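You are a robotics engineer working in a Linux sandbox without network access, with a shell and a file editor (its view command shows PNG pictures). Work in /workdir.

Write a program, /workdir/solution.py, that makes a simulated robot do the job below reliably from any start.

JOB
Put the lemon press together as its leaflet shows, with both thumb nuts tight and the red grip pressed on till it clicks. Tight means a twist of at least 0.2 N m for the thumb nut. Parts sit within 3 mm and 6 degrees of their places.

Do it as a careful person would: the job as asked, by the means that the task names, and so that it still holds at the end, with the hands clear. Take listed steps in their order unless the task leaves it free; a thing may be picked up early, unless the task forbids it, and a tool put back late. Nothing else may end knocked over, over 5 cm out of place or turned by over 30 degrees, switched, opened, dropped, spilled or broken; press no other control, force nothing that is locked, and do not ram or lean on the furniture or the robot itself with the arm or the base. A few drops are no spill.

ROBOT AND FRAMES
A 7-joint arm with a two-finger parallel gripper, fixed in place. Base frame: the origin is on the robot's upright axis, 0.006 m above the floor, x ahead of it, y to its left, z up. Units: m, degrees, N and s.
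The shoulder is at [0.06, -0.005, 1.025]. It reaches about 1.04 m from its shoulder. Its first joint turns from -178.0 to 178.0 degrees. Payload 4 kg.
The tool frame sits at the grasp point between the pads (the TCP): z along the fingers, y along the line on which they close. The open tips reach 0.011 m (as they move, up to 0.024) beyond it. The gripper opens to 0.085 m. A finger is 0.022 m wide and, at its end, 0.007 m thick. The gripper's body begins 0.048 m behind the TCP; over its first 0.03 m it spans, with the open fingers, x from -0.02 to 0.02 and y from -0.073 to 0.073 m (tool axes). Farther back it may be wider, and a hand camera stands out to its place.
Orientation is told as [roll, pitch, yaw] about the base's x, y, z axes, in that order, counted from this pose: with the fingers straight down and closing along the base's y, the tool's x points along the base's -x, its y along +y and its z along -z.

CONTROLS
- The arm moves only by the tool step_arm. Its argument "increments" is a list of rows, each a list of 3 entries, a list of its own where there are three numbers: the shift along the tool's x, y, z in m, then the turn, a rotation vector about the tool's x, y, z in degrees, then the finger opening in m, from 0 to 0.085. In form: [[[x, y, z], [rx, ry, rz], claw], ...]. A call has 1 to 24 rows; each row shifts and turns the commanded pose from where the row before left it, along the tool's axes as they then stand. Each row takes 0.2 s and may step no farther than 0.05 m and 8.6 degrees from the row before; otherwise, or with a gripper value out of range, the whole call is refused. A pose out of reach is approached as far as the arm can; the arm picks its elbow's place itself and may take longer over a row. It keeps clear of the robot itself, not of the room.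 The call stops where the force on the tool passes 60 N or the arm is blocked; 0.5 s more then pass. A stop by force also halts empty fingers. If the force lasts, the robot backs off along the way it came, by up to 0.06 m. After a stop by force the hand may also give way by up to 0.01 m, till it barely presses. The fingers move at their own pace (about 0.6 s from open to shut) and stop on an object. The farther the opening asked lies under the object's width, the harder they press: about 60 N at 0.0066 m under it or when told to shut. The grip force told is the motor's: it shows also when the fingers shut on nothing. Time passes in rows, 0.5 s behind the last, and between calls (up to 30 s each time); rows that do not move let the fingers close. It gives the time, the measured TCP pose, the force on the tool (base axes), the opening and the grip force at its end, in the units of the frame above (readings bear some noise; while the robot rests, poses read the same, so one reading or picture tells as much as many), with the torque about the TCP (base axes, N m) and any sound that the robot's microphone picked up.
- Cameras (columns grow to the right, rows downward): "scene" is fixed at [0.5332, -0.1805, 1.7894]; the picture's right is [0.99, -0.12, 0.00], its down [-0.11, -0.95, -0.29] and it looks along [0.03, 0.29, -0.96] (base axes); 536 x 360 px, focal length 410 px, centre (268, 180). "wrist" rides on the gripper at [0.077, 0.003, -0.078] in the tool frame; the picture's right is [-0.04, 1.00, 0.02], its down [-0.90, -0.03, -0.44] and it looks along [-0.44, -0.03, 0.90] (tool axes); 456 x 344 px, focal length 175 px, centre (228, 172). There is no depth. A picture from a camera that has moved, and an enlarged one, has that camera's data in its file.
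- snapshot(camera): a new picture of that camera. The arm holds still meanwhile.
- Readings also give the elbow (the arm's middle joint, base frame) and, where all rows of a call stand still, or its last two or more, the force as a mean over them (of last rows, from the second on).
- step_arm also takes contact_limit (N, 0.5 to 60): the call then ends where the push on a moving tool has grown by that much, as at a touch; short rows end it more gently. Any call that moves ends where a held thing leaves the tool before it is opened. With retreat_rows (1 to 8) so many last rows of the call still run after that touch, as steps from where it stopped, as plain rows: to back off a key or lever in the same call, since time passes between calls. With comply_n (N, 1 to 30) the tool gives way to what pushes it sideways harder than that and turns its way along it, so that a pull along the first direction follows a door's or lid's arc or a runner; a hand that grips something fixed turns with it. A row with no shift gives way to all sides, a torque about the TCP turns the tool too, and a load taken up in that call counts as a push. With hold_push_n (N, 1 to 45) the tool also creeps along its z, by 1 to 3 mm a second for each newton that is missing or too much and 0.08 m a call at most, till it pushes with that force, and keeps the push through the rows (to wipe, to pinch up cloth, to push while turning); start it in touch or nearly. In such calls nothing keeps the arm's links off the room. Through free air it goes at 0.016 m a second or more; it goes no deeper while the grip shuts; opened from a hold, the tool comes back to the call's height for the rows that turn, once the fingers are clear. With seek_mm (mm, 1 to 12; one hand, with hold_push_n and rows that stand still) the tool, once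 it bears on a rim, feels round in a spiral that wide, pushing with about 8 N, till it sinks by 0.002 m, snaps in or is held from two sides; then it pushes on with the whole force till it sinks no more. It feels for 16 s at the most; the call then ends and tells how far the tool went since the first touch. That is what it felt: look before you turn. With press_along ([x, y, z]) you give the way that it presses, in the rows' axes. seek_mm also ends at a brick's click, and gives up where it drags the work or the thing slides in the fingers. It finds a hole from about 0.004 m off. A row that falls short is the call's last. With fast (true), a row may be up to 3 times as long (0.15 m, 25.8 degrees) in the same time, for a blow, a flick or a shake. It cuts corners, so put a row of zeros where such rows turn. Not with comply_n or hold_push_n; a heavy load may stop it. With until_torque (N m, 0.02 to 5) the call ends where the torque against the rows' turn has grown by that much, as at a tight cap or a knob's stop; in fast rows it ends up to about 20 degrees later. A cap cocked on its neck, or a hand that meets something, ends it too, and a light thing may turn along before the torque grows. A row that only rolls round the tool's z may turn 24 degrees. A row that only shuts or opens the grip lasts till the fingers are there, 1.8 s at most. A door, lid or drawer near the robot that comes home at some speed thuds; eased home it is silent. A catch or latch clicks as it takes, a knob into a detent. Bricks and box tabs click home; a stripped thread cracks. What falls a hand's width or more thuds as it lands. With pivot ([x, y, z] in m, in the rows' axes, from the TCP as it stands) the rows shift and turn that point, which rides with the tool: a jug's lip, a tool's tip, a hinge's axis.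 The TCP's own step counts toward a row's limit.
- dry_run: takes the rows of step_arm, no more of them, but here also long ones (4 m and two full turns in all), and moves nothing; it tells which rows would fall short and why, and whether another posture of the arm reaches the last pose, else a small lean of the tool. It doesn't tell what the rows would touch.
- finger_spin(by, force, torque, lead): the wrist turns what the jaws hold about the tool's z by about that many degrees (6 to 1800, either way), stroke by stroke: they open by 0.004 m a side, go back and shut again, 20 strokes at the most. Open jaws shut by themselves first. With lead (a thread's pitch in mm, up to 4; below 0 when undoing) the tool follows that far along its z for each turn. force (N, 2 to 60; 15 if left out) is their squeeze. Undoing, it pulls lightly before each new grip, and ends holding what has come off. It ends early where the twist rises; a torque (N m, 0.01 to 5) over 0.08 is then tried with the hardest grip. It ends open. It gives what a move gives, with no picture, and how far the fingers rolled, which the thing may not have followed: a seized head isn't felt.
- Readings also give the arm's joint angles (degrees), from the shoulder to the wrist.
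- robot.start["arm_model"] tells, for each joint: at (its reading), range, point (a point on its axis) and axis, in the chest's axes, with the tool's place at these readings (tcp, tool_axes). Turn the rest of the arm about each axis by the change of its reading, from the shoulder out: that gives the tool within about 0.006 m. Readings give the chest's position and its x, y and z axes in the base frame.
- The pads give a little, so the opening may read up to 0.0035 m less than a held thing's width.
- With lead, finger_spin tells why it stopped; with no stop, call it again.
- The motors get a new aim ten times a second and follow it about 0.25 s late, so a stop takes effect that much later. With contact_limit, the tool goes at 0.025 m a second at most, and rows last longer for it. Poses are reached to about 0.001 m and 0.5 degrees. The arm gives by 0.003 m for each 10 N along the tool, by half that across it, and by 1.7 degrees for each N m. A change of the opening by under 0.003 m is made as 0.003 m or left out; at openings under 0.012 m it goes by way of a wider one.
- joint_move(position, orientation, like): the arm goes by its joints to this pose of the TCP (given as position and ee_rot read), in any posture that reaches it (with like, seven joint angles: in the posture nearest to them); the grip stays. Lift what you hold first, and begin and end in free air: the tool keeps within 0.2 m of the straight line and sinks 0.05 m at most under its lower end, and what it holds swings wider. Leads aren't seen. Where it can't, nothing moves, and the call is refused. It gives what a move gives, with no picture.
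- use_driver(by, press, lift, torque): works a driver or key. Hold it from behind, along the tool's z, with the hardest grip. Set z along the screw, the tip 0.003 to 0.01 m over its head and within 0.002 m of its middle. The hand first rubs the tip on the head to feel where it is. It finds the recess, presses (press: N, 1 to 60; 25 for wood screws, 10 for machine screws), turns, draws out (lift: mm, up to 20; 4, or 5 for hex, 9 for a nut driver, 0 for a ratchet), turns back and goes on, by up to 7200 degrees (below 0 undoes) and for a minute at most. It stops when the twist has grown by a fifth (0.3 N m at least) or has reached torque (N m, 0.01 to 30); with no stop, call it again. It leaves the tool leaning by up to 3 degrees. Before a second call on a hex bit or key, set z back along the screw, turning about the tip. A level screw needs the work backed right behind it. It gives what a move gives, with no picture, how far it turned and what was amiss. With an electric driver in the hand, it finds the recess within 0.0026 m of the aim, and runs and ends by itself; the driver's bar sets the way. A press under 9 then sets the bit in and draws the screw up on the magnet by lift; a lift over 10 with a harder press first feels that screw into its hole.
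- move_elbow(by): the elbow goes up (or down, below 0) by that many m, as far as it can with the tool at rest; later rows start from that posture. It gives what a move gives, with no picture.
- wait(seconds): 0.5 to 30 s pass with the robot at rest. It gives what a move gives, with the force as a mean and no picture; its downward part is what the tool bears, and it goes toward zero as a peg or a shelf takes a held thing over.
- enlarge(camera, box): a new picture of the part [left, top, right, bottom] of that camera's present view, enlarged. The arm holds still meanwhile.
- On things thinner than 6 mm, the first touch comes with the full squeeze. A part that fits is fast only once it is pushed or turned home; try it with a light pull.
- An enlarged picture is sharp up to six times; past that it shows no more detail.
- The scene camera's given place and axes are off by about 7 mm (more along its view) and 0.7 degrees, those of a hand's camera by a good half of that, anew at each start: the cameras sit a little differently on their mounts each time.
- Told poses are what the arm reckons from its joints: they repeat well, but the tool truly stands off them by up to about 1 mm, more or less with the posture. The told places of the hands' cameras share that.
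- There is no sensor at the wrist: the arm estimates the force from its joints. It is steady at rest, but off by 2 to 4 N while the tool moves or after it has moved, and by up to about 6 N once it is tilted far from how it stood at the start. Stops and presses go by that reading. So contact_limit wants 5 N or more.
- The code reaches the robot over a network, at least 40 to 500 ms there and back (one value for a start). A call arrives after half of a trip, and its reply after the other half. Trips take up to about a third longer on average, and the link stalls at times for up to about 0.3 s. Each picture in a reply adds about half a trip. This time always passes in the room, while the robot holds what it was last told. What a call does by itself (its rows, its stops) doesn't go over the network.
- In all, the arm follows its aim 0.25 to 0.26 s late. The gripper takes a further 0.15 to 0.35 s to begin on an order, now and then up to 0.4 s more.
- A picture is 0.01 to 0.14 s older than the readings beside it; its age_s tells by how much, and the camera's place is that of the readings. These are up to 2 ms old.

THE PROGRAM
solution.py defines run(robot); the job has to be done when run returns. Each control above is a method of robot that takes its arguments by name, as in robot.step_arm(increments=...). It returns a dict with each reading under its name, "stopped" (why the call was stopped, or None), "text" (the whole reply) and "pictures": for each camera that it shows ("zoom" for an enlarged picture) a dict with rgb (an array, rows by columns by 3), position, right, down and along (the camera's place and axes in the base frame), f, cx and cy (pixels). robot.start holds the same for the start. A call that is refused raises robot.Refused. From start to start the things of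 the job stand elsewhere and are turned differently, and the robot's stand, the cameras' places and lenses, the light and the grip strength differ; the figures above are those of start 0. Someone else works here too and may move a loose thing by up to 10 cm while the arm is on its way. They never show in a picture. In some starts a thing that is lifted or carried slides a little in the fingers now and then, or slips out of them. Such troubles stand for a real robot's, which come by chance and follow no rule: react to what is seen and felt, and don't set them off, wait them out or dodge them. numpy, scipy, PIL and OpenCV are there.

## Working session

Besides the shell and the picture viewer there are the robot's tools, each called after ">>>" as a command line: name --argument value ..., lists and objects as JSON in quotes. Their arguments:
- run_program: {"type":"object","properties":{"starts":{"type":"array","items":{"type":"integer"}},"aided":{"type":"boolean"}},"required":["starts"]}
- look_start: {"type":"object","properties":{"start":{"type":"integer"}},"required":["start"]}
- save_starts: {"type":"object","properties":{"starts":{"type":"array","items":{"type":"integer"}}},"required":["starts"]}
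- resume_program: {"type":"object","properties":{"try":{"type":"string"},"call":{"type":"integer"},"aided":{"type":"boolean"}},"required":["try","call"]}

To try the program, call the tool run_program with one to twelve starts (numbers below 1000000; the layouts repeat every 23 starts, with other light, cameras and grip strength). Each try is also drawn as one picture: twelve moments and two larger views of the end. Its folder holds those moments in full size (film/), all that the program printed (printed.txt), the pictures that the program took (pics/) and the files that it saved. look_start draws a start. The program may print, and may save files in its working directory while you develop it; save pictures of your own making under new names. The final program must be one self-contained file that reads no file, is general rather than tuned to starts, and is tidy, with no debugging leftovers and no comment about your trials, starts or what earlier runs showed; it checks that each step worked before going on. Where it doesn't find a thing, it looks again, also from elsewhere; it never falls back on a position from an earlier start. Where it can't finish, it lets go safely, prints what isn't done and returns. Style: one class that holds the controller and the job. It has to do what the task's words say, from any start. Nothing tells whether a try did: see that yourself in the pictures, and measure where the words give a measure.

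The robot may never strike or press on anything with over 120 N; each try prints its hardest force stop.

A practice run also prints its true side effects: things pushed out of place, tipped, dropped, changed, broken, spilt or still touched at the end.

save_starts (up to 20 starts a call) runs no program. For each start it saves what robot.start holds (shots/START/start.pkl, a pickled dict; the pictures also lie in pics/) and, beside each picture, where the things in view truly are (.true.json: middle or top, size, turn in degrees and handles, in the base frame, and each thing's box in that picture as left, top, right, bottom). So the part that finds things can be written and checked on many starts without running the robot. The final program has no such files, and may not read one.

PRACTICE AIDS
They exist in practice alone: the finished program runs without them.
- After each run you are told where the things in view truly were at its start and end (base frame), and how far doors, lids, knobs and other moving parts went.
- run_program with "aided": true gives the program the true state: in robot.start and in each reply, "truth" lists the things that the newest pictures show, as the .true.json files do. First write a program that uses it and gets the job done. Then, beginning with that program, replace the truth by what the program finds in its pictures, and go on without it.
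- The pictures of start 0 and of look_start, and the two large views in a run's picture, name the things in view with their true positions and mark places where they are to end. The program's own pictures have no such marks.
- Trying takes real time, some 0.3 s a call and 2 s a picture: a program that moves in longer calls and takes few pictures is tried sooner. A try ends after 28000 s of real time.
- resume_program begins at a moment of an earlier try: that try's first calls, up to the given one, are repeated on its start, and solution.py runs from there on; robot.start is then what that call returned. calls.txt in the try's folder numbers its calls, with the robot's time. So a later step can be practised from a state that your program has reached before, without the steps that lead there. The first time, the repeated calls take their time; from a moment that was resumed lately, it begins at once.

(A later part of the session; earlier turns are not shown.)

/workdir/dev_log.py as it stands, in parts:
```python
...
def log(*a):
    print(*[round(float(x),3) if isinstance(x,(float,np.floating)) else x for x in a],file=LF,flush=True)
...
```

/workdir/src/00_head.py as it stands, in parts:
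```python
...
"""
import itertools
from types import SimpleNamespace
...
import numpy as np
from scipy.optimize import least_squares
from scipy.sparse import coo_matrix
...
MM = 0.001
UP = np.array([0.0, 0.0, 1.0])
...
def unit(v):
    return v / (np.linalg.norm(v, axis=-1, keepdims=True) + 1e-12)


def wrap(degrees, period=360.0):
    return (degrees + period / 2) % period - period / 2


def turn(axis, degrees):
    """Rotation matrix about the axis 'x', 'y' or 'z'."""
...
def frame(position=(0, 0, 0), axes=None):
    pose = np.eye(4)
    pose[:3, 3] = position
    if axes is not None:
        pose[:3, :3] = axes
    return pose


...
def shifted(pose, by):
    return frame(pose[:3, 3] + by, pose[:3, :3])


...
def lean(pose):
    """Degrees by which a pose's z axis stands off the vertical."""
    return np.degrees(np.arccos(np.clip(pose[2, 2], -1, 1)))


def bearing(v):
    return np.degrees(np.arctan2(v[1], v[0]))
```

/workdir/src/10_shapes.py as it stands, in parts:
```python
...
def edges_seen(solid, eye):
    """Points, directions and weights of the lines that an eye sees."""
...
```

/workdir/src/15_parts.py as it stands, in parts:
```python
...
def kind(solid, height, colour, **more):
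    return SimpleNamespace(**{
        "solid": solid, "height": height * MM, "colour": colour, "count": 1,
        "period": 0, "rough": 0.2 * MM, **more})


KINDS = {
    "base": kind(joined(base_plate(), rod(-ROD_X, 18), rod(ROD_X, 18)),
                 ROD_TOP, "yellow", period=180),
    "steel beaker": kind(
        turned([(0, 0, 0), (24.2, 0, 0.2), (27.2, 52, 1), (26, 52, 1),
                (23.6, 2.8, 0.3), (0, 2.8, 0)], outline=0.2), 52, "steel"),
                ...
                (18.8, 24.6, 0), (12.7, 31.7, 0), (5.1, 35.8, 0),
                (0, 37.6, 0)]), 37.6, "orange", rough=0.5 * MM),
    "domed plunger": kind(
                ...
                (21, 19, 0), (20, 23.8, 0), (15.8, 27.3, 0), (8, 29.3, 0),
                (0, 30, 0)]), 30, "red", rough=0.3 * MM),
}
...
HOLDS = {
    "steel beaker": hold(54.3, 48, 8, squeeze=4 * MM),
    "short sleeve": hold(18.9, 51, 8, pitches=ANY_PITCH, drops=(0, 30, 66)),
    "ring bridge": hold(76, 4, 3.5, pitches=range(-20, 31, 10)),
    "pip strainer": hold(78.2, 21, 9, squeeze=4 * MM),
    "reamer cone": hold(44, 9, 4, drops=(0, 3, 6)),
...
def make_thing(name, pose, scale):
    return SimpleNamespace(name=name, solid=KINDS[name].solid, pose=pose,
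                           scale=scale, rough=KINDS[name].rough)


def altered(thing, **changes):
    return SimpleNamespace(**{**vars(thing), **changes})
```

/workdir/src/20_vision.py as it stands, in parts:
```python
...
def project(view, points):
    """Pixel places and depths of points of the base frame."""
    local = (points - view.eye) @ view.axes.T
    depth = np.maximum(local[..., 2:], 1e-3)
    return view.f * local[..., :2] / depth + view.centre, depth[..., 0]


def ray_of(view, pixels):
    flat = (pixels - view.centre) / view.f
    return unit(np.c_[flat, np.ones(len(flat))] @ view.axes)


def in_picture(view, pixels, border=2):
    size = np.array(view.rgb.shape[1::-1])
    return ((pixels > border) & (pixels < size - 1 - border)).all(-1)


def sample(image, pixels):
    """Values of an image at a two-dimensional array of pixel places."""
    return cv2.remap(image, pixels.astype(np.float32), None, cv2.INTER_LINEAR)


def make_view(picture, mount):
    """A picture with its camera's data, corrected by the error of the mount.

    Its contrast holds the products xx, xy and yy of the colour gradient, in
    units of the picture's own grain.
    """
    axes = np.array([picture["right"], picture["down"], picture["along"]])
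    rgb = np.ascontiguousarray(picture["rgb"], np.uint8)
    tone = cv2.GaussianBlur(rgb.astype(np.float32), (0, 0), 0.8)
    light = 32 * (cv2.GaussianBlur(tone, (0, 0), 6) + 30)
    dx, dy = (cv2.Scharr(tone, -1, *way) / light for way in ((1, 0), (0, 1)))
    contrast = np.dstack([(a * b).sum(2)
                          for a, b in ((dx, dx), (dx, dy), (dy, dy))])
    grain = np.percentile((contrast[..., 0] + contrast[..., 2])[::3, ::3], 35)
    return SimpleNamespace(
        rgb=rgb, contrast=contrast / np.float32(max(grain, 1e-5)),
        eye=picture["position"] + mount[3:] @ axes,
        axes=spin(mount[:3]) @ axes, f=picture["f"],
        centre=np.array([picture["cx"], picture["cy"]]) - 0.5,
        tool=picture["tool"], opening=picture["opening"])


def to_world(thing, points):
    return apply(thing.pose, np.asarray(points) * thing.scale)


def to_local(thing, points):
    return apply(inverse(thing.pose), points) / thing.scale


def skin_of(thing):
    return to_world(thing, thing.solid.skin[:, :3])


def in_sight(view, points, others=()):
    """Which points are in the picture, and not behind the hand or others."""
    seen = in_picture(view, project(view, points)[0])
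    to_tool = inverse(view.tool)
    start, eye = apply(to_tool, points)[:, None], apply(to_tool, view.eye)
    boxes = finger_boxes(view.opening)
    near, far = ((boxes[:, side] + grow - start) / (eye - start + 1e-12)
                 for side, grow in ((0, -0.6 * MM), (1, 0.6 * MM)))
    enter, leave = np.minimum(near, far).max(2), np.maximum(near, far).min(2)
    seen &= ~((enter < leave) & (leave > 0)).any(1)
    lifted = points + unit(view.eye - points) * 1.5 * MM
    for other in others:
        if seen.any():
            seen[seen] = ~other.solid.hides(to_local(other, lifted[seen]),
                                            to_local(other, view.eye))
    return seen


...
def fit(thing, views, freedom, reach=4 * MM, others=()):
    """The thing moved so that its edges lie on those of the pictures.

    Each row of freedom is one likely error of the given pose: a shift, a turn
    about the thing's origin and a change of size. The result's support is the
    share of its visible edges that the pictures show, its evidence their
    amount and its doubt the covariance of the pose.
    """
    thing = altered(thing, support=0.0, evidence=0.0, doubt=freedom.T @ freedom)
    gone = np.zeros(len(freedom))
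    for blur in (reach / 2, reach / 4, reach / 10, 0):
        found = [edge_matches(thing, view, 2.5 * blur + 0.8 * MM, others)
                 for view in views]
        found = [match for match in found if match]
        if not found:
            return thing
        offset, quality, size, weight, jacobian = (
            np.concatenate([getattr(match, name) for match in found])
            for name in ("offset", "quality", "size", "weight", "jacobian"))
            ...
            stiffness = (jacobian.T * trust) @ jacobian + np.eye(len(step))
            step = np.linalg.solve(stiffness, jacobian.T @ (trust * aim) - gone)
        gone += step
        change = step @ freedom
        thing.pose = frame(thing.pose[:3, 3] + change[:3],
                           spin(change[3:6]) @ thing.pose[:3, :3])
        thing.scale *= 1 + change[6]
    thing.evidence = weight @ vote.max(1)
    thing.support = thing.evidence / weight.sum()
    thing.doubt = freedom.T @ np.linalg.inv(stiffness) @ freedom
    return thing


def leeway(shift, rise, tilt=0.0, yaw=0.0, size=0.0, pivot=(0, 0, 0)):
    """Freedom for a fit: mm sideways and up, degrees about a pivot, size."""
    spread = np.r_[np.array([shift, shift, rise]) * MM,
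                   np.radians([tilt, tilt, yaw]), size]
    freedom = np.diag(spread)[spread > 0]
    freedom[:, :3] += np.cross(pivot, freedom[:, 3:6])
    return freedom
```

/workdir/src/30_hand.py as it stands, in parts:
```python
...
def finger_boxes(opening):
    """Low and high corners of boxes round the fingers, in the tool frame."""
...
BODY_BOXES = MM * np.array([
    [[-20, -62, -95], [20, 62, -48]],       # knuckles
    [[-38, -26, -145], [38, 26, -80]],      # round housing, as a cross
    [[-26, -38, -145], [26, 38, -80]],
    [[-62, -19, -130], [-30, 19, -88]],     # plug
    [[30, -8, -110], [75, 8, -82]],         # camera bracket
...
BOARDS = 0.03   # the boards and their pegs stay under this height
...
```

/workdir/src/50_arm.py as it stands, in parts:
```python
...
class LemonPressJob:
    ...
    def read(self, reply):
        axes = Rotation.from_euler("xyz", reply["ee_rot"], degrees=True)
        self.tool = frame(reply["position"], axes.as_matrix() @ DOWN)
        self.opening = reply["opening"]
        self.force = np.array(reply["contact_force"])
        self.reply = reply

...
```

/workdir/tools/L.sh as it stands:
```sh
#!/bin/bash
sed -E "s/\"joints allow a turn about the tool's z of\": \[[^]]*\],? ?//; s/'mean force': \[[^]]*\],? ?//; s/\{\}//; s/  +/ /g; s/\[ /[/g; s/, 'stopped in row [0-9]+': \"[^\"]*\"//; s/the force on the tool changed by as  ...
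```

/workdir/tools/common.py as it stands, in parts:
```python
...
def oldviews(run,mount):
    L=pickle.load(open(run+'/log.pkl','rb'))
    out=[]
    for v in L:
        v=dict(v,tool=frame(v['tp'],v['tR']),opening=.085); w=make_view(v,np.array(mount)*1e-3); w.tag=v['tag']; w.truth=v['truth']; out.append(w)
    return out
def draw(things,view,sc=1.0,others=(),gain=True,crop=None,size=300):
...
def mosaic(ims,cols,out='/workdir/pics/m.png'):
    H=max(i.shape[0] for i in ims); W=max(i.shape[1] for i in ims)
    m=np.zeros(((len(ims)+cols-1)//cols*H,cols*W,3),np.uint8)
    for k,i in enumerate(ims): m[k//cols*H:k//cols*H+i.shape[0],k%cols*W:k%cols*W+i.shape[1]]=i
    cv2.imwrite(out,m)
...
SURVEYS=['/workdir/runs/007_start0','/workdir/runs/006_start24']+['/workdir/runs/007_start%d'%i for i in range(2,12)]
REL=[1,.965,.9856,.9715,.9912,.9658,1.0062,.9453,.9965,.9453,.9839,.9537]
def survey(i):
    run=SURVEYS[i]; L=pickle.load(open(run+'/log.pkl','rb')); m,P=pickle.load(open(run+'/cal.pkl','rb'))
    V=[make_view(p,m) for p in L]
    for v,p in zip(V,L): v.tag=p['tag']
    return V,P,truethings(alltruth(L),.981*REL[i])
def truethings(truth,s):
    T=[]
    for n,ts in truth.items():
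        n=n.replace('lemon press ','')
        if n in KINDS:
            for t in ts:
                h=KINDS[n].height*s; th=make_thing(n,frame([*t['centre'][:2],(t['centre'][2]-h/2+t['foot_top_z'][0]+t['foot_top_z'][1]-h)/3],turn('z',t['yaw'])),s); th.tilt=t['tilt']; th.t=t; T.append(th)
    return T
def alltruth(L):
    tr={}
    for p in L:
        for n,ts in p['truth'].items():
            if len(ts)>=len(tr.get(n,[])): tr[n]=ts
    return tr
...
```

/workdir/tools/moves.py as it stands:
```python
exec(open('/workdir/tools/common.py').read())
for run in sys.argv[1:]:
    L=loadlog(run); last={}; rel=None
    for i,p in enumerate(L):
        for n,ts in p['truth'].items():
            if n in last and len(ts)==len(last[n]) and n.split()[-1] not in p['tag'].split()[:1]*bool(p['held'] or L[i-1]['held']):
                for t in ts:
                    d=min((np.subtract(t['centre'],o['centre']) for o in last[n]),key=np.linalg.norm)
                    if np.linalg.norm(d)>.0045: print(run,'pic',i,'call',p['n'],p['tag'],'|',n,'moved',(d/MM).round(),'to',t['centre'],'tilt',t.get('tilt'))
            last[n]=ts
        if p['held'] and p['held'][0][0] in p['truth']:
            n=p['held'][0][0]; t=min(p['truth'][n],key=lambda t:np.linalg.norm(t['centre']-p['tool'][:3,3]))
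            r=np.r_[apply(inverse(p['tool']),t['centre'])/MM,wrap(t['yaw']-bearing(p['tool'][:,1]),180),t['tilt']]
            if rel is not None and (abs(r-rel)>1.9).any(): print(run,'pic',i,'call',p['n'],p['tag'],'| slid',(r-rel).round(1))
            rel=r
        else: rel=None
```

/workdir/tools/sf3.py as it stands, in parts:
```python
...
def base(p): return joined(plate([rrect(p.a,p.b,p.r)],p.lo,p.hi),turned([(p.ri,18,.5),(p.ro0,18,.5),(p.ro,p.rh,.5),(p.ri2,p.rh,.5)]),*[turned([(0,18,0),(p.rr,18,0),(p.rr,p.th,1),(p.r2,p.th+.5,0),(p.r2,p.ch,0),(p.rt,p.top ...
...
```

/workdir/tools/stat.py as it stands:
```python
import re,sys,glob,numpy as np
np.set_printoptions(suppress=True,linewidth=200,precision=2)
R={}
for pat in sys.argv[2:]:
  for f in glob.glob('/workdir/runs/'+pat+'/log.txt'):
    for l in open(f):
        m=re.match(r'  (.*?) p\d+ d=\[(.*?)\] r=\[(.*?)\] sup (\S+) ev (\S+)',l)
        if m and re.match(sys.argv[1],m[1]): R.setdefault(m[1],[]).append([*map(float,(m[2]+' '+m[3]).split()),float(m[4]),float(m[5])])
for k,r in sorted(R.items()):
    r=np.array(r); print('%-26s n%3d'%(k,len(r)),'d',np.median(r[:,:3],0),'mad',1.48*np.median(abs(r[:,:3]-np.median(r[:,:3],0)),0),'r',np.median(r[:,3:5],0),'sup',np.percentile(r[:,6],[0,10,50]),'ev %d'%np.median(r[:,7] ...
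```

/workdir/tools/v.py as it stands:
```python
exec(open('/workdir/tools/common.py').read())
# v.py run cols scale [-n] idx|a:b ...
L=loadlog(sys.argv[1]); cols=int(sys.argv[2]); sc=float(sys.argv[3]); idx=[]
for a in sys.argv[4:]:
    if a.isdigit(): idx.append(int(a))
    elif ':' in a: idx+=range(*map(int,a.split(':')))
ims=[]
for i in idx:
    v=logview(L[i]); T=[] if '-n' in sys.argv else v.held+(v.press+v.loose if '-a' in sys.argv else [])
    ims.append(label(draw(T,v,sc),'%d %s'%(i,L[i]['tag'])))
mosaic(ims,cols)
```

```bash
cd /workdir
cat > src/24_search.py <<'EOF'
# ------------------------------------------------------------------ search

WAYS = 8    # directions that edges are sorted into


def level_edges(view, slack):
    """Per pixel, how strong an edge lies near it in each level direction, and
    how much that pixel counts."""
    xx, xy, yy = view.contrast.transpose(2, 0, 1)
    power = np.hypot(xx - yy, 2 * xy)
    angle = 0.5 * np.arctan2(2 * xy, xx - yy)
    pixels = np.dstack(np.meshgrid(*map(np.arange, power.shape[::-1])))
    normal = np.dstack([np.cos(angle), np.sin(angle)])
    plane = np.dstack([normal, -(normal * (pixels - view.centre)).sum(2) / view.f])
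    plane = plane @ view.axes
    off = (np.arctan2(plane[..., 1:2], plane[..., :1])
           - np.arange(WAYS) * np.pi / WAYS).astype(np.float32)
    ridge = power / (cv2.dilate(power, np.ones((5, 5), np.uint8)) + 1e-6)
    strength = power / (power + 25) * np.minimum(1, 1.6 * ridge)
    size = 2 * int(slack * view.f / 0.4 + 0.5) + 1
    edges = cv2.dilate(strength[..., None] * np.cos(off) ** 8,
                       cv2.getStructuringElement(cv2.MORPH_ELLIPSE, (size, size)))
    edges = cv2.GaussianBlur(edges, (0, 0), 0.3 * size)
    edges -= 0.5 * np.roll(edges, WAYS // 2, 2)
    coarse = pixels[4::8, 4::8]
    rays = ray_of(view, coarse.reshape(-1, 2))
    counts = in_sight(view, view.eye + 0.4 * rays) * np.maximum(-rays[:, 2], 0) ** 3
    counts = cv2.resize(counts.reshape(coarse.shape[:2]).astype(np.float32),
                        power.shape[::-1])[..., None]
    return np.dstack([edges * counts, counts])


def edge_space(views, centre, half, cell):
    """A square of the table, seen from above in level slices.

    An edge that truly lies at a slice's height shows there in all the views.
    """
    corner, size = centre[:2] - half, int(2 * half / cell)
    maps = [level_edges(view, 0.6 * cell) for view in views]

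    @functools.lru_cache(None)
    def layer(index):
        total = np.zeros((size, size, WAYS + 1), np.float32)
        for view, edges in zip(views, maps):
            lens = np.c_[view.f * np.eye(3, 2), np.r_[view.centre, 1]]
            origin = np.r_[corner, 2 * cell * index] - view.eye
            total += cv2.warpPerspective(
                edges, lens @ view.axes @ np.c_[cell * np.eye(3, 2), origin],
                (size, size), flags=cv2.INTER_NEAREST | cv2.WARP_INVERSE_MAP)
        share = 100 * total[..., :WAYS] / (total[..., WAYS:] + 0.4)
        return share.transpose(2, 0, 1).astype(np.int8, order="C")

    return SimpleNamespace(corner=corner, size=size, cell=cell, layer=layer)


def match_everywhere(space, thing):
    """How well the thing's top view fits at each place of the space."""
    points, along, weight = edges_seen(thing.solid, to_local(thing, 3 * UP))
    points, along = to_world(thing, points), along @ thing.pose[:3, :3].T
    weight = weight * (along[:, :2] ** 2).sum(1) ** 2
    chosen = np.searchsorted(np.cumsum(weight) / weight.sum(),
                             (np.arange(64) + 0.5) / 64)
    ways = np.round(np.arctan2(along[:, 0], -along[:, 1]) / np.pi * WAYS) % WAYS
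    cells = np.c_[np.round(points / space.cell / [1, 1, 2]), ways].astype(int)
    pad, size = abs(cells[:, :2]).max(), space.size
    total = np.zeros((size + 2 * pad,) * 2, np.int16)
    for x, y, level, way in cells[chosen]:
        total[pad - y:, pad - x:][:size, :size] += space.layer(level)[way]
    return total[pad:-pad, pad:-pad] / np.float32(6400)


def resting(thing, axes, floor):
    """The thing turned to these axes, its middle where it was, on a floor."""
    middle = UP * KINDS[thing.name].height / 2
    pose = frame(to_world(thing, middle) - axes @ middle * thing.scale, axes)
    sunk = floor - skin_of(altered(thing, pose=pose))[:, 2].min()
    return altered(thing, pose=shifted(pose, UP * sunk))


def proposals(space, name, scale, floors, tilts, count):
    """The likeliest places and attitudes of a kind of thing, the best first."""
    model = make_thing(name, frame(), scale)
    attitudes = []
    for floor, tilt in itertools.product(floors, tilts):
        yaws = (range(0, 180, 3) if KINDS[name].period == 180
                else range(0, 360, 10) if tilt % 180 else [0])
        attitudes += [resting(model, turn("z", yaw) @ turn("y", tilt), floor)
                      for yaw in yaws]
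    best = np.zeros((space.size,) * 2, np.float32)
    which = np.zeros(best.shape, int)
    for index, thing in enumerate(attitudes):
        score = match_everywhere(space, thing)
        which[score > best] = index
        best = np.maximum(best, score)
    found = []
    for _ in range(count):
        _, score, _, spot = cv2.minMaxLoc(best)
        thing = attitudes[which[spot[::-1]]]
        place = np.r_[space.corner + np.array(spot) * space.cell, 0]
        found.append(altered(thing, pose=shifted(thing.pose, place), score=score))
        cv2.circle(best, spot, int(0.012 / space.cell), 0, -1)
    return found


def colour_of(thing, views):
    """The thing's colour, as a share of each picture's usual brightness."""
    points = skin_of(thing)
    normals = thing.solid.skin[:, 3:] @ thing.pose[:3, :3].T
    tones = [np.zeros((1, 3))]
    for view in views:
        seen = ((unit(view.eye - points) * normals).sum(1) > 0.4)
        seen[seen] = in_sight(view, points[seen], [thing])
        if seen.any():
            tones.append(sample(view.rgb, project(view, points[seen])[0][None])[0])
    return np.median(np.vstack(tones), axis=0)


EOF
sed -i 's/^import itertools/import functools\nimport itertools/' src/00_head.py
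python3 - <<'EOF'
s=open('/workdir/src/20_vision.py').read()
s=s.replace("    boxes = finger_boxes(view.opening)\n","    boxes = np.vstack([finger_boxes(view.opening), BODY_BOXES[:2]])\n")
s=s.replace('''    freedom = np.diag''','''    freedom = np.diag''')
s=s.replace('''    gone = np.zeros(len(freedom))
''','''    outline = skin_of(thing)[::7]
    views = [v for v in views if in_picture(v, project(v, outline)[0]).any()]
    gone = np.zeros(len(freedom))
''')
open('/workdir/src/20_vision.py','w').write(s)
EOF
cat > tools/t_det.py <<'EOF'
exec(open('/workdir/tools/common.py').read())
import time
cv2.setNumThreads(1)
for i in map(int,sys.argv[1:]):
    V,P,T=survey(i); V=[v for v in V if v.tag.startswith('tile')]; base=[t for t in T if t.name=='base'][0]; z=base.pose[2,3]; t0=time.time()
    sp=edge_space(V,base.pose[:3,3],.62,2*MM); out=[]; col={}
    for n in HOLDS:
        pr=proposals(sp,n,base.scale,z+np.array([.019] if KINDS[n].period==180 else [0,.0115]),[0],25)
        hit=[]
        for t in T:
            if t.name!=n: continue
            d=[np.linalg.norm(to_world(p,UP*KINDS[n].height/2)-t.t['centre']) for p in pr]; k=int(np.argmin(d))
            hit.append(k if d[k]<.007 else -1)
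            out.append('%s%s:%s'%(n.split()[-1][:4],'(t%d)'%t.tilt if t.tilt>2 else '','%d/%.2f'%(k,pr[k].score) if d[k]<.007 else 'MISS%.0f'%(d[k]/MM)))
            if t.tilt<5: col.setdefault(n,[]).append(colour_of(t,V))
        out[-1]+='[%.2f]'%max(p.score for k,p in enumerate(pr) if k not in hit)
    col['base']=[colour_of(base,V)]; pickle.dump(col,open('/tmp/col%d.pkl'%i,'wb'))
    print(i,'%.0fs'%(time.time()-t0),' '.join(out).replace('0.','.'),flush=True)
EOF
timeout 500 python3 tools/t_det.py 0 1 2 3 4 5 > /tmp/a 2>&1 & timeout 500 python3 tools/t_det.py 6 7 8 9 10 11 > /tmp/b 2>&1; wait; cat /tmp/a /tmp/b
```

```text
0 4s beak:0/.67[.34] slee:1/.31 slee:0/.45[.26] brid:0/.63[.28] stra:0/.56[.35] cone:0/.55[.40] plun:0/.39[.31] slee:1/.40 slee:0/.48[.27] cros:0/.52[.35] bush:0/.41[.36] nut:1/.50 nut:0/.54[.42] grip:0/.60[.49]
1 5s beak:0/.56[.37] slee:0/.45 slee:1/.44[.25] brid:0/.60[.27] stra:0/.54[.33] cone:0/.70[.55] plun:0/.34[.28] slee:1/.47 slee:0/.47[.30] cros(t4):0/.55[.32] bush:0/.59[.33] nut:0/.57 nut(t23):4/.39[.51] grip(t47):1/.61[.69]
2 5s beak:0/.67[.32] slee:1/.35 slee:0/.43[.23] brid:0/.58[.26] stra:0/.58[.33] cone:0/.51[.47] plun:0/.38[.25] slee:0/.36 slee:1/.35[.27] cros:0/.47[.29] bush:0/.50[.33] nut:0/.50 nut:2/.47[.47] grip(t47):1/.45[.49]
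3 5s beak:0/.63[.28] slee:0/.52 slee:1/.42[.29] brid:0/.62[.28] stra:0/.57[.33] cone:0/.67[.57] plun:0/.39[.26] slee:1/.40 slee:0/.41[.26] cros:0/.52[.32] bush:0/.50[.38] nut:1/.51 nut:2/.48[.55] grip:0/.79[.63]
4 5s beak:0/.65[.35] slee:1/.39 slee:0/.44[.27] brid:0/.59[.26] stra:0/.61[.38] cone(t27):0/.58[.51] plun:0/.40[.28] slee:0/.42 slee:1/.39[.36] cros:0/.58[.28] bush:0/.56[.38] nut:1/.49 nut:2/.40[.57] grip:0/.75[.54]
5 5s beak:0/.55[.29] slee:0/.31 slee(t90):MISS112[.27] brid:0/.56[.23] stra:0/.55[.29] cone:0/.62[.47] plun:0/.38[.26] slee:0/.44 slee:1/.40[.27] cros:0/.47[.27] bush:0/.43[.38] nut:1/.53 nut:0/.56[.42] grip:0/.71[.61]
6 4s beak:0/.67[.26] slee:0/.42 slee:1/.39[.22] brid:0/.60[.26] stra:0/.49[.36] cone:0/.63[.43] plun:0/.32[.19] slee:0/.43 slee:1/.37[.29] cros:0/.43[.29] bush:0/.39[.35] nut:0/.54 nut:3/.42[.44] grip:0/.62[.57]
7 5s beak:0/.66[.33] slee:0/.40 slee:1/.33[.25] brid:0/.61[.26] stra:0/.58[.36] cone:0/.62[.49] plun:0/.39[.28] slee:1/.42 slee:0/.45[.29] cros:0/.48[.28] bush:0/.48[.35] nut:0/.50 nut:2/.43[.45] grip:0/.67[.53]
8 4s beak:0/.63[.31] slee:0/.37 slee:1/.35[.26] brid:0/.64[.26] stra:0/.52[.35] cone:0/.61[.46] plun:0/.31[.21] slee:0/.45 slee:1/.42[.27] cros:0/.55[.32] bush:0/.52[.34] nut:0/.52 nut:2/.47[.47] grip:0/.64[.62]
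9 4s beak:0/.61[.36] slee:1/.41 slee:0/.44[.26] brid:0/.53[.27] stra:0/.51[.35] cone:1/.60[.67] plun:0/.33[.23] slee:1/.42 slee:0/.44[.38] cros:0/.53[.36] bush:0/.54[.35] nut:2/.44 nut:1/.47[.52] grip:0/.70[.57]
10 4s beak:0/.57[.30] slee:1/.37 slee:0/.38[.28] brid:0/.60[.26] stra:0/.56[.32] cone:0/.55[.48] plun:0/.36[.24] slee:1/.37 slee:0/.39[.28] cros:0/.49[.28] bush:0/.52[.38] nut:0/.61 nut:3/.39[.50] grip:0/.76[.50]
11 4s beak:0/.58[.29] slee:1/.43 slee:0/.43[.26] brid:0/.60[.30] stra:0/.54[.38] cone:0/.54[.44] plun:0/.34[.23] slee:0/.40 slee:1/.37[.34] cros:0/.52[.34] bush:0/.44[.35] nut:0/.50 nut:1/.46[.40] grip:0/.69[.54]
```

```bash
cd /workdir && python3 - <<'EOF'
import pickle,numpy as np,cv2
np.set_printoptions(linewidth=200,suppress=True)
R={}
for i in range(12):
    c=pickle.load(open('/tmp/col%d.pkl'%i,'rb')); b=c['base'][0].max()
    for n,l in c.items():
        for x in l:
            h=cv2.cvtColor(np.float32([[x]]),cv2.COLOR_RGB2HSV)[0,0]; R.setdefault(n,[]).append([(h[0]+90)%360-90,h[1]*100,h[2]/b*100 if n!='base' else h[2]])
for n,r in R.items():
    r=np.array(r).round().astype(int); print('%-14s'%n,'H',r[:,0] if r[:,1].min()>40 else '','S',r[:,1].min(),r[:,1].max(),'V/base',r[:,2].min(),r[:,2].max())
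EOF
```

```text
steel beaker   H  S 0 27 V/base 36 62
short sleeve   H  S 4 41 V/base 20 46
ring bridge    H [48 56 49 60 56 43 51 43 49 49 48 44] S 49 85 V/base 93 136
pip strainer   H  S 3 32 V/base 58 118
reamer cone    H [32 31 14 35 20 29 23 29 20 20 24] S 77 97 V/base 64 124
domed plunger  H  S 2 32 V/base 39 61
long sleeve    H  S 4 54 V/base 62 109
crossbar       H  S 4 26 V/base 31 43
guide bush     H [39 49 33 48 40 40 40 33 41 40 42 32] S 58 93 V/base 35 89
thumb nut      H  S 2 24 V/base 16 52
palm grip      H [13 17  5  5 10  9 16  8  0  2] S 69 86 V/base 61 113
base           H [42 50 45 52 48 46 47 43 44 43 43 41] S 62 80 V/base 145 241
```

```bash
cd /workdir && python3 - <<'EOF'
s=open('/workdir/src/24_search.py').read()
s=s[:s.index('def colour_of')]+'''def off_colour(thing, views):
    """How far the thing's colour in the views lies outside that of its kind."""
    points = skin_of(thing)
    normals = thing.solid.skin[:, 3:] @ thing.pose[:3, :3].T
    tones = [np.zeros((1, 3))]
    for view in views:
        seen = (unit(view.eye - points) * normals).sum(1) > 0.4
        seen[seen] = in_sight(view, points[seen], [thing])
        if seen.any():
            pixels = project(view, points[seen])[0]
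            tones.append(sample(view.rgb, pixels[None])[0])
    tone = np.median(np.vstack(tones), axis=0)
    hue, saturation, _ = colorsys.rgb_to_hsv(*tone)
    usual, spread, palest, deepest = COLOURS[KINDS[thing.name].colour]
    return (max(abs(wrap(360 * hue - usual)) - spread, 0) / 100
            + max(palest - saturation, saturation - deepest, 0))


def middle_of(thing):
    return to_world(thing, UP * KINDS[thing.name].height / 2)


def overlap(a, b):
    """Whether two finds take up the same room."""
    def mostly_within(inner, outer):
        skin = skin_of(outer).astype(np.float32)
        hull = cv2.convexHull(skin[:, :2].copy())
        inside = [cv2.pointPolygonTest(hull, (x, y), False) > 0
                  and skin[:, 2].min() - 0.01 < z < skin[:, 2].max() + 0.01
                  for x, y, z in skin_of(inner)[::5]]
        return np.mean(inside) > 0.35

    return (np.linalg.norm(middle_of(a) - middle_of(b)) < 0.2
            and (mostly_within(a, b) or mostly_within(b, a)))


def best_fit(guesses, views, freedom, reach=4 * MM, others=()):
    return max((fit(guess, views, freedom, reach, others) for guess in guesses),
               key=lambda found: found.support)


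def measure(thing, views, others=()):
    """A loose thing fitted to the views: upright, unless it plainly leans."""
    period = KINDS[thing.name].period
    pivot = middle_of(thing) - thing.pose[:3, 3]
    guesses = [altered(thing, pose=thing.pose @ frame(axes=turn("z", yaw)))
               for yaw in ((0, 20, 40) if period == 60 else (0,))]
    leaning = best_fit(guesses, views, leeway(3, 4, 10, 10, pivot=pivot),
                       5 * MM, others)
    if lean(leaning.pose) > 20:
        return leaning
    upright = frame(leaning.pose[:3, 3], turn("z", bearing(leaning.pose[:, 0])))
    upright = fit(altered(thing, pose=upright), views,
                  leeway(3, 3, 0, 5 * bool(period)), 4 * MM, others)
    plain = lean(leaning.pose) > 2 and leaning.support > upright.support + 0.04
    return leaning if plain else upright


def candidates(space, name, scale, floors, tilts, known, count=6):
    """Proposals that are not among the known things, each fitted and judged."""
    fresh = (thing for thing in proposals(space, name, scale, floors, tilts)
             if not any(overlap(thing, other) for other in known))
    found = []
    for guess in itertools.islice(fresh, count):
        thing = measure(altered(guess, rough=0.6 * MM), space.views)
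        sunk = min(floors) - skin_of(thing)[:, 2].min()
        thing.merit = (thing.support * min(1, thing.evidence / 25)
                       - off_colour(thing, space.views)
                       - 20 * max(sunk - 4 * MM, -sunk - BOARDS, 0))
        found.append(altered(thing, rough=guess.rough))
    return found


'''
s=s.replace('''    return SimpleNamespace(corner=corner, size=size, cell=cell, layer=layer)''','''    return SimpleNamespace(views=views, corner=corner, size=size, cell=cell,
                           layer=layer)''')
s=s.replace("def proposals(space, name, scale, floors, tilts, count):","def proposals(space, name, scale, floors, tilts):")
s=s.replace('''    found = []
    for _ in range(count):
''','''    for _ in range(60):
''').replace('''        found.append(altered(thing, pose=shifted(thing.pose, place), score=score))
        cv2.circle(best, spot, int(0.012 / space.cell), 0, -1)
    return found
''','''        yield altered(thing, pose=shifted(thing.pose, place), score=score)
        cv2.circle(best, spot, int(0.012 / space.cell), 0, -1)
''')
open('/workdir/src/24_search.py','w').write(s)
s=open('/workdir/src/15_parts.py').read()
s=s.replace('''KINDS = {''','''# hue and its spread in degrees, least and most saturation
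COLOURS = {"yellow": (48, 12, 0.4, 1), "orange": (28, 8, 0.65, 1),
           "red": (2, 8, 0.55, 1), "brass": (40, 12, 0.5, 1),
           "black": (0, 180, 0, 0.4), "steel": (0, 180, 0, 0.6),
           "white": (0, 180, 0, 0.4)}
KINDS = {''',1)
open('/workdir/src/15_parts.py','w').write(s)
EOF
sed -i 's/^import functools/import colorsys\nimport functools/' src/00_head.py
cat > tools/t_det.py <<'EOF'
exec(open('/workdir/tools/common.py').read())
import time
cv2.setNumThreads(1)
for i in map(int,sys.argv[1:]):
    V,P,T=survey(i); V=[v for v in V if v.tag.startswith('tile')]; base=[t for t in T if t.name=='base'][0]; z=base.pose[2,3]; t0=time.time()
    sp=edge_space(V,base.pose[:3,3],.62,2*MM); out=[]
    for n in HOLDS:
        fl=z+np.array([.019] if KINDS[n].period==180 else [0,.0115])
        pr=candidates(sp,n,base.scale,fl,[0],[base])
        if 'sleeve' in n: pr+=candidates(sp,n,base.scale,fl,[90],[base])
        hit=[]
        for t in T:
            if t.name!=n: continue
            d=[np.linalg.norm(middle_of(p)-t.t['centre']) for p in pr]; k=int(np.argmax([p.merit-(e>.007) for p,e in zip(pr,d)]))
            hit.append(k if d[k]<.007 else -1)
            out.append('%s%s:%s'%(n.split()[-1][:4],'(t%d/%d)'%(t.tilt,lean(pr[k].pose)) if t.tilt>2 or lean(pr[k].pose)>0 else '','%.2f'%(pr[k].merit) if d[k]<.007 else 'MISS%.0f'%(d[k]/MM)))
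        f=[p for k,p in enumerate(pr) if k not in hit]
        out[-1]+='[%.2f %.2f]'%(max(p.merit for p in f),max([p.merit for p in f if not any(overlap(p,t) for t in T)],default=0))
    print(i,'%.0fs'%(time.time()-t0),' '.join(out).replace('0.','.'),flush=True)
EOF
timeout 500 python3 tools/t_det.py 0 1 2 3 4 5 > /tmp/a 2>&1 & timeout 500 python3 tools/t_det.py 6 7 8 9 10 11 > /tmp/b 2>&1; wait; cat /tmp/a /tmp/b
```

```text
0 10s beak:.55[.23 .00] slee:.34 slee:.40[.28 .28] brid:.62[.19 .10] stra:.59[.59 .16] cone:.61[.39 -.33] plun:.44[.27 .14] slee:.41 slee:.41[.35 .35] cros(t0/0):.51[.21 .19] bush:.46[.21 .00] nut:.49 nut(t0/0):.56[.18 .00] grip(t0/7):.64[.19 -.37]
1 11s beak:.57[.21 .16] slee:.54 slee:.60[.57 .57] brid(t0/0):.67[.19 .10] stra:.63[.63 .12] cone:.62[.18 -.42] plun:.36[.20 .18] slee:.50 slee:.47[.34 .34] cros(t4/3):.53[.22 .18] bush:.56[.19 .00] nut:.55 nut(t23/20):.47[.20 .00] grip(t47/0):.51[.29 .00]
2 10s beak:.61[.20 .19] slee:.48 slee:.44[.35 .35] brid(t0/0):.59[.19 .00] stra:.62[.16 .10] cone:.58[.19 .00] plun:.44[.26 .13] slee:.38 slee:.34[.33 .33] cros(t0/0):.52[.18 -.04] bush:.50[.19 .00] nut:.48 nut(t0/0):.53[.16 .00] grip(t47/0):.43[.37 .00]
3 11s beak:.53[.20 .00] slee:.46 slee:.36[.48 .48] brid(t0/0):.56[.18 .00] stra:.59[.59 .11] cone(t0/6):.65[.45 -1.51] plun:.43[.23 .00] slee:.39 slee:.34[.36 .36] cros(t0/0):.44[.16 .16] bush:.48[.05 .00] nut(t0/0):.48 nut:.46[.05 .00] grip:.63[.27 .00]
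4 11s beak:.52[.21 .00] slee:.32 slee:.38[.40 .40] brid(t0/0):.61[.14 .00] stra:.61[.19 .08] cone(t27/17):.67[.31 -.06] plun:.44[.30 .13] slee:.33 slee:.27[.30 .30] cros:.53[.26 .19] bush:.42[.12 .00] nut(t0/0):.44 nut(t0/0):.39[.23 .00] grip:.75[.23 -.13]
5 11s beak:.50[.20 .14] slee:.49 slee(t90/88):.43[.29 .29] brid(t0/0):.59[.15 .08] stra:.62[.14 .14] cone:.53[.32 -.04] plun:.36[.23 .11] slee:.46 slee:.43[.36 .36] cros(t0/0):.55[.24 .19] bush:.42[.20 .00] nut(t0/0):.50 nut:.45[-.04 .00] grip:.65[.31 -.22]
6 10s beak:.54[.21 .18] slee:.36 slee:.44[.20 .20] brid:.61[.16 .00] stra:.60[.14 .13] cone:.62[.34 .10] plun:.38[.18 .12] slee:.48 slee:.35[.34 .34] cros(t0/0):.45[.16 .13] bush:.41[.21 .00] nut:.47 nut(t0/0):.45[.17 .00] grip:.72[.30 .00]
7 10s beak:.58[.25 .21] slee:.56 slee:.48[.46 .46] brid(t0/0):.66[.19 -.44] stra:.62[.62 .14] cone:.73[.45 -.10] plun:.47[.26 .14] slee:.45 slee:.47[.36 .36] cros:.51[.22 .22] bush:.45[.17 .00] nut(t0/0):.57 nut(t0/0):.51[.20 .00] grip:.86[.39 .13]
8 10s beak:.54[.22 .00] slee:.44 slee:.49[.30 .30] brid:.66[.19 .00] stra:.64[.64 .02] cone(t0/5):.56[.44 -.34] plun:.39[.22 .13] slee:.47 slee:.41[.30 .30] cros:.56[.26 -.06] bush:.51[.22 .00] nut(t0/0):.48 nut:.50[.16 .00] grip:.68[.28 .00]
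9 10s beak:.58[.25 .00] slee:.49 slee:.50[.47 .47] brid(t0/0):.62[.17 -.78] stra:.61[.27 .16] cone:.62[.54 -1.27] plun:.49[.18 .00] slee:.46 slee:.49[.40 .40] cros:.56[.24 .02] bush:.50[.21 .00] nut(t0/0):.52 nut(t0/0):.51[.17 .00] grip:.83[.38 -1.40]
10 11s beak:.52[.20 .07] slee:.52 slee:.51[.15 .15] brid(t0/0):.61[.17 -.23] stra:.57[.18 .15] cone:.59[.22 -.39] plun:.44[.33 .14] slee:.36 slee:.35[.47 .47] cros(t0/0):.52[.16 .16] bush:.52[.22 .00] nut:.51 nut(t0/0):.44[.11 .00] grip:.73[.32 -.12]
11 11s beak:.54[.20 .00] slee:.51 slee:.47[.22 .22] brid(t0/0):.59[.16 .00] stra:.59[.18 .14] cone(t0/6):.63[.27 .00] plun:.49[.20 .09] slee:.36 slee:.35[.35 .35] cros:.54[.22 .20] bush:.46[.21 .00] nut(t0/0):.45 nut(t0/0):.51[.23 .00] grip:.70[.35 -1.52]
```

```bash
cd /workdir && python3 - <<'EOF'
s=open('/workdir/src/20_vision.py').read()
s=s.replace('''    thing.support = thing.evidence / weight.sum()
''','''    thing.support = thing.evidence / weight.sum()
    ways = np.concatenate([match.jacobian[:, :3] for match in found])
    thing.weakest = eigvalsh((ways.T * weight * vote.max(1)) @ ways + 0.1 * np.eye(3),
                             (ways.T * weight) @ ways + 0.2 * np.eye(3))[0]
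''').replace('''altered(thing, support=0.0, evidence=0.0, doubt=freedom.T @ freedom)''','''altered(thing, support=0.0, weakest=0.0, evidence=0.0,
                    doubt=freedom.T @ freedom)''')
s=s.replace('''share of its visible edges that the pictures show, its evidence their
    amount and''','''share of its visible edges that the pictures show, weakest that share in the
    worst direction, its evidence their amount and''')
s=s.replace("        rgb=rgb, contrast","        rgb=rgb, white=np.percentile(tone[::4, ::4].max(2), 90) + 1,\n        contrast")
open('/workdir/src/20_vision.py','w').write(s)
s=open('/workdir/src/24_search.py').read()
s=s.replace("pixels[None])[0])","pixels[None])[0] / view.white)")
s=s.replace('''    hue, saturation, _ = colorsys.rgb_to_hsv(*tone)
    usual, spread, palest, deepest = COLOURS[KINDS[thing.name].colour]
    return (max(abs(wrap(360 * hue - usual)) - spread, 0) / 100
            + max(palest - saturation, saturation - deepest, 0))''','''    hue, saturation, value = thing.hsv = colorsys.rgb_to_hsv(*tone)
    usual, spread, palest, deepest, lightest = COLOURS[KINDS[thing.name].colour]
    return (max(abs(wrap(360 * hue - usual)) - spread, 0) / 100
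            + max(palest - saturation, saturation - deepest, value - lightest, 0))''')
s=s.replace("thing.merit = (thing.support * min(1, thing.evidence / 25)","thing.merit = ((thing.support + 2 * thing.weakest) / 3\n                       * min(1, thing.evidence / 25)")
s=s.replace("    plain = lean(leaning.pose) > 2 and leaning.support > upright.support + 0.04","    plain = (lean(leaning.pose) > KINDS[thing.name].least_lean\n             and leaning.support > upright.support + 0.04)")
open('/workdir/src/24_search.py','w').write(s)
s=open('/workdir/src/15_parts.py').read()
a=s.index('# hue and'); b=s.index('KINDS = {')
s=s[:a]+'''# hue and its spread in degrees, least and most saturation, most lightness
COLOURS = {"yellow": (48, 12, 0.4, 1, 9), "orange": (28, 8, 0.65, 1, 9),
           "red": (2, 8, 0.55, 1, 9), "brass": (40, 12, 0.5, 1, 9),
           "black": (0, 180, 0, 0.42, 0.62), "steel": (0, 180, 0, 0.6, 9),
           "white": (0, 180, 0, 0.4, 9)}
'''+s[b:]
s=s.replace('''"period": 0, "rough": 0.2 * MM, **more''','''"period": 0, "rough": 0.2 * MM, "least_lean": 2, **more''')
s=s.replace('rough=0.5 * MM)','rough=0.5 * MM, least_lean=10)').replace('rough=0.3 * MM)','rough=0.3 * MM, least_lean=12)')
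open('/workdir/src/15_parts.py','w').write(s)
s=open('/workdir/tools/t_det.py').read()
s=s.replace("    for n in HOLDS:","    for n in ('short sleeve','long sleeve','thumb nut','crossbar','palm grip','domed plunger'):").replace("fl,[0],[base])","fl,[0,45] if 'grip' in n else [0],[base])")
s=s.replace("'[%.2f %.2f]'%(max(p.merit for p in f),max([p.merit for p in f if not any(overlap(p,t) for t in T)],default=0))","'[%.2f %.2f]'%tuple(max([p.merit for p in f if (lean(p.pose)>60)==k and not any(overlap(p,t) for t in T)]+[0]) for k in (0,1))")
s=s.replace("'%.2f'%(pr[k].merit)","'%.2f'%(pr[k].merit)+('v%d'%(pr[k].hsv[2]*100) if KINDS[n].colour=='black' else '')")
open('/workdir/tools/t_det.py','w').write(s)
EOF
sed -i 's/^from scipy.optimize import least_squares/from scipy.linalg import eigvalsh/' src/00_head.py
timeout 500 python3 tools/t_det.py 0 1 2 3 4 5 > /tmp/a 2>&1 & timeout 500 python3 tools/t_det.py 6 7 8 9 10 11 > /tmp/b 2>&1; wait; cat /tmp/a /tmp/b
```

```text
0 9s slee:.26v25 slee:.38v29[.00 .00] slee:.39 slee:.39[.14 .21] nut:.47v31 nut(t0/0):.54v29[.00 .00] cros(t0/0):.45v32[.00 .00] grip(t0/43):.46[.00 .00] plun:.41[.09 .00]
1 9s slee:.51v27 slee:.56v43[.09 .00] slee:.48 slee:.44[.16 .31] nut:.51v39 nut(t23/20):.41v38[.00 .00] cros(t4/3):.48v39[.00 .00] grip(t47/51):.71[.00 .00] plun:.33[.14 .00]
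2 8s slee:.43v27 slee:.42v27[.00 .01] slee:.33 slee:.30[.18 .24] nut:.46v22 nut(t0/0):.50v28[.00 .00] cros(t0/0):.46v31[.00 .00] grip(t47/44):.67[.00 .00] plun:.43[.10 .00]
3 8s slee:.42v29 slee:.34v31[.08 .00] slee:.33 slee:.26[.16 .33] nut(t0/0):.45v34 nut:.40v35[.00 .00] cros(t0/0):.37v36[.00 .00] grip:.53[.00 .00] plun:.39[.00 .00]
4 8s slee:.28v30 slee:.32v34[.10 .13] slee:.28 slee:.25[.15 .18] nut(t0/0):.42v44 nut(t0/0):.35v19[.00 .00] cros:.39v36[.08 .00] grip:.69[.00 .00] plun:.39[.10 .00]
5 8s slee:.44v25 slee(t90/88):.30v26[.10 .07] slee:.44 slee:.41[.15 .32] nut(t0/0):.46v25 nut:.40v26[.00 .00] cros(t0/0):.46v33[.00 .00] grip:.64[.00 .00] plun:.35[.10 .00]
6 8s slee:.33v36 slee:.38v36[.11 .00] slee:.42 slee:.29[.13 .27] nut:.43v37 nut(t0/0):.43v45[.00 .00] cros(t0/0):.42v40[.00 .00] grip:.70[.03 .00] plun:.34[.09 .00]
7 8s slee:.52v24 slee:.41v21[.00 .27] slee:.41 slee:.42[.16 .34] nut(t0/0):.53v26 nut(t0/0):.48v23[.00 .00] cros:.48v31[.00 .00] grip(t0/37):.77[.03 .00] plun:.41[.11 .00]
8 8s slee:.38v19 slee:.43v22[.06 .00] slee:.43 slee:.33[.14 .22] nut(t0/0):.46v42 nut:.46v45[.00 .00] cros:.47v33[.00 .00] grip(t0/40):.62[.00 .00] plun:.35[.09 .00]
9 8s slee:.46v24 slee:.44v31[.08 .06] slee:.43 slee:.43[.12 .37] nut(t0/0):.51v29 nut(t0/0):.49v29[.00 .00] cros:.49v35[.00 .00] grip(t0/39):.73[.00 .00] plun:.44[.00 .00]
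10 9s slee:.46v31 slee:.46v24[.13 .00] slee:.34 slee:.32[.13 .23] nut:.48v25 nut(t0/0):.40v18[.00 .00] cros(t0/0):.46v32[.00 .00] grip:.69[.00 .00] plun:.38[.13 .00]
11 8s slee:.44v27 slee:.42v24[.11 .09] slee:.31 slee:.31[.12 .33] nut(t0/0):.42v34 nut(t0/0):.49v32[.00 .00] cros:.45v31[.00 .00] grip:.67[.00 .00] plun:.44[.05 .00]
```

```bash
cd /workdir && cat tools/sfc.py | cut -c1-220; cat > tools/t_grip.py <<'EOF'
exec(open('/workdir/tools/common.py').read())
ims=[]
for run in ('/workdir/runs/005_start2','/workdir/runs/005_start0','/workdir/runs/004_start0'):
    i=int(run[-1]); m=pickle.load(open(SURVEYS[i]+'/cal.pkl','rb'))[0]; V=[v for v in oldviews(run,m*1e3) if 'grip' in v.tag]
    t=[t for t in truethings(alltruth(pickle.load(open(SURVEYS[i]+'/log.pkl','rb'))),.981*REL[i]) if 'grip' in t.name][0]
    print(run,len(V),t.t)
    if not V: continue
    g=[resting(t,turn('z',y)@turn('y',47),t.t['foot_top_z'][0]) for y in range(0,360,30)] if i else [t]
    f=best_fit(g,V,leeway(3,3,10*bool(i),0,pivot=middle_of(g[0])-g[0].pose[:3,3]) if i else leeway(3,3)); print(f.support,lean(f.pose),middle_of(f),f.pose.round(4).tolist())
    ims+=[draw([f],v,crop=f,size=260) for v in V][:6]
mosaic(ims,6)
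EOF
python3 tools/t_grip.py
```

```text
mount=[-2.7,1.7,-6.3,3.03,-1.3,-6.6]
A=oldviews('runs/004_start0',mount); B=oldviews('runs/005_start0',mount)
def P(x,y,z,yaw=0): return frame([x,y,z],turn('z',yaw))
def rrect(a,b,r): return np.vstack([arc(sx*(a-r),sy*(b-r),r,k*90,k*90+90) for k,(sx,sy) in enumerate(((1,1),(-1,1),(-1,-1),(1,-1)))])
def base(p): return joined(plate([rrect(p.a,p.b,p.r)],0,p.h),turned([(p.ri,p.h,.5),(p.ro,p.h,.5),(p.ro,p.h+p.rh,.5),(p.ri2,p.h+p.rh,.5)]),*[turned([(0,p.h,0),(p.rr,p.h,0),(p.rr,p.th,1),(p.rr,p.ch,.3),(p.rt,p.top,1),(0,p.
def sleeve(p): return turned([(p.rc,0,1),(p.ro,0,.5),(p.ro,p.h,1),(p.rc,p.h,1),(p.ri,p.h-p.c,1),(p.ri,p.c,1)])
def bar_(p): return bar(p.span,p.w,p.boss,p.bore,p.hole,p.h)
def nut(p):
    a=np.radians(np.arange(0,360,5.)); r=p.r+p.amp*np.cos(6*a); b=-np.radians(np.arange(6)*60.+p.ph)
    return plate([np.c_[r*np.cos(a),r*np.sin(a)],p.ri*np.c_[np.cos(b),np.sin(b)]],0,p.h)
ims=[]
def go(build,par,fixed,groups,show,**k):
    par,T=shapefit(build,par,[a for a in par if a not in fixed],groups,**k)
    for gi,v in show: ims.append(draw([T[gi]],v,crop=T[gi],size=450))
/workdir/runs/005_start2 4 {'name': 'palm grip', 'centre': [0.938, -0.162, 0.754], 'size': [0.04, 0.04, 0.029], 'yaw': 64.0, 'tilt': 47, 'foot_top_z': [0.724, 0.783]}
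0.570266609464931 45.13757957682343 [ 0.939  -0.1613  0.7528] [[-0.075, 0.994, 0.0795, 0.9378], [-0.7099, 0.0028, -0.7043, -0.1511], [-0.7003, -0.1093, 0.7054, 0.7425], [0.0, 0.0, 0.0, 1.0]]
/workdir/runs/005_start0 4 {'name': 'palm grip', 'centre': [0.842, -0.163, 0.759], 'size': [0.041, 0.041, 0.029], 'yaw': -77.0, 'tilt': 0, 'foot_top_z': [0.745, 0.774]}
0.7074963507602838 0.0 [ 0.8424 -0.162   0.7591] [[0.225, 0.9744, 0.0, 0.8424], [-0.9744, 0.225, 0.0, -0.162], [0.0, 0.0, 1.0, 0.7444], [0.0, 0.0, 0.0, 1.0]]
/workdir/runs/004_start0 2 {'name': 'palm grip', 'centre': [0.842, -0.163, 0.759], 'size': [0.041, 0.041, 0.029], 'yaw': -77.0, 'tilt': 0, 'foot_top_z': [0.745, 0.774]}
0.0 0.0 [ 0.842  -0.163   0.7593] [[0.225, 0.9744, 0.0, 0.842], [-0.9744, 0.225, 0.0, -0.163], [0.0, 0.0, 1.0, 0.7446], [0.0, 0.0, 0.0, 1.0]]
```

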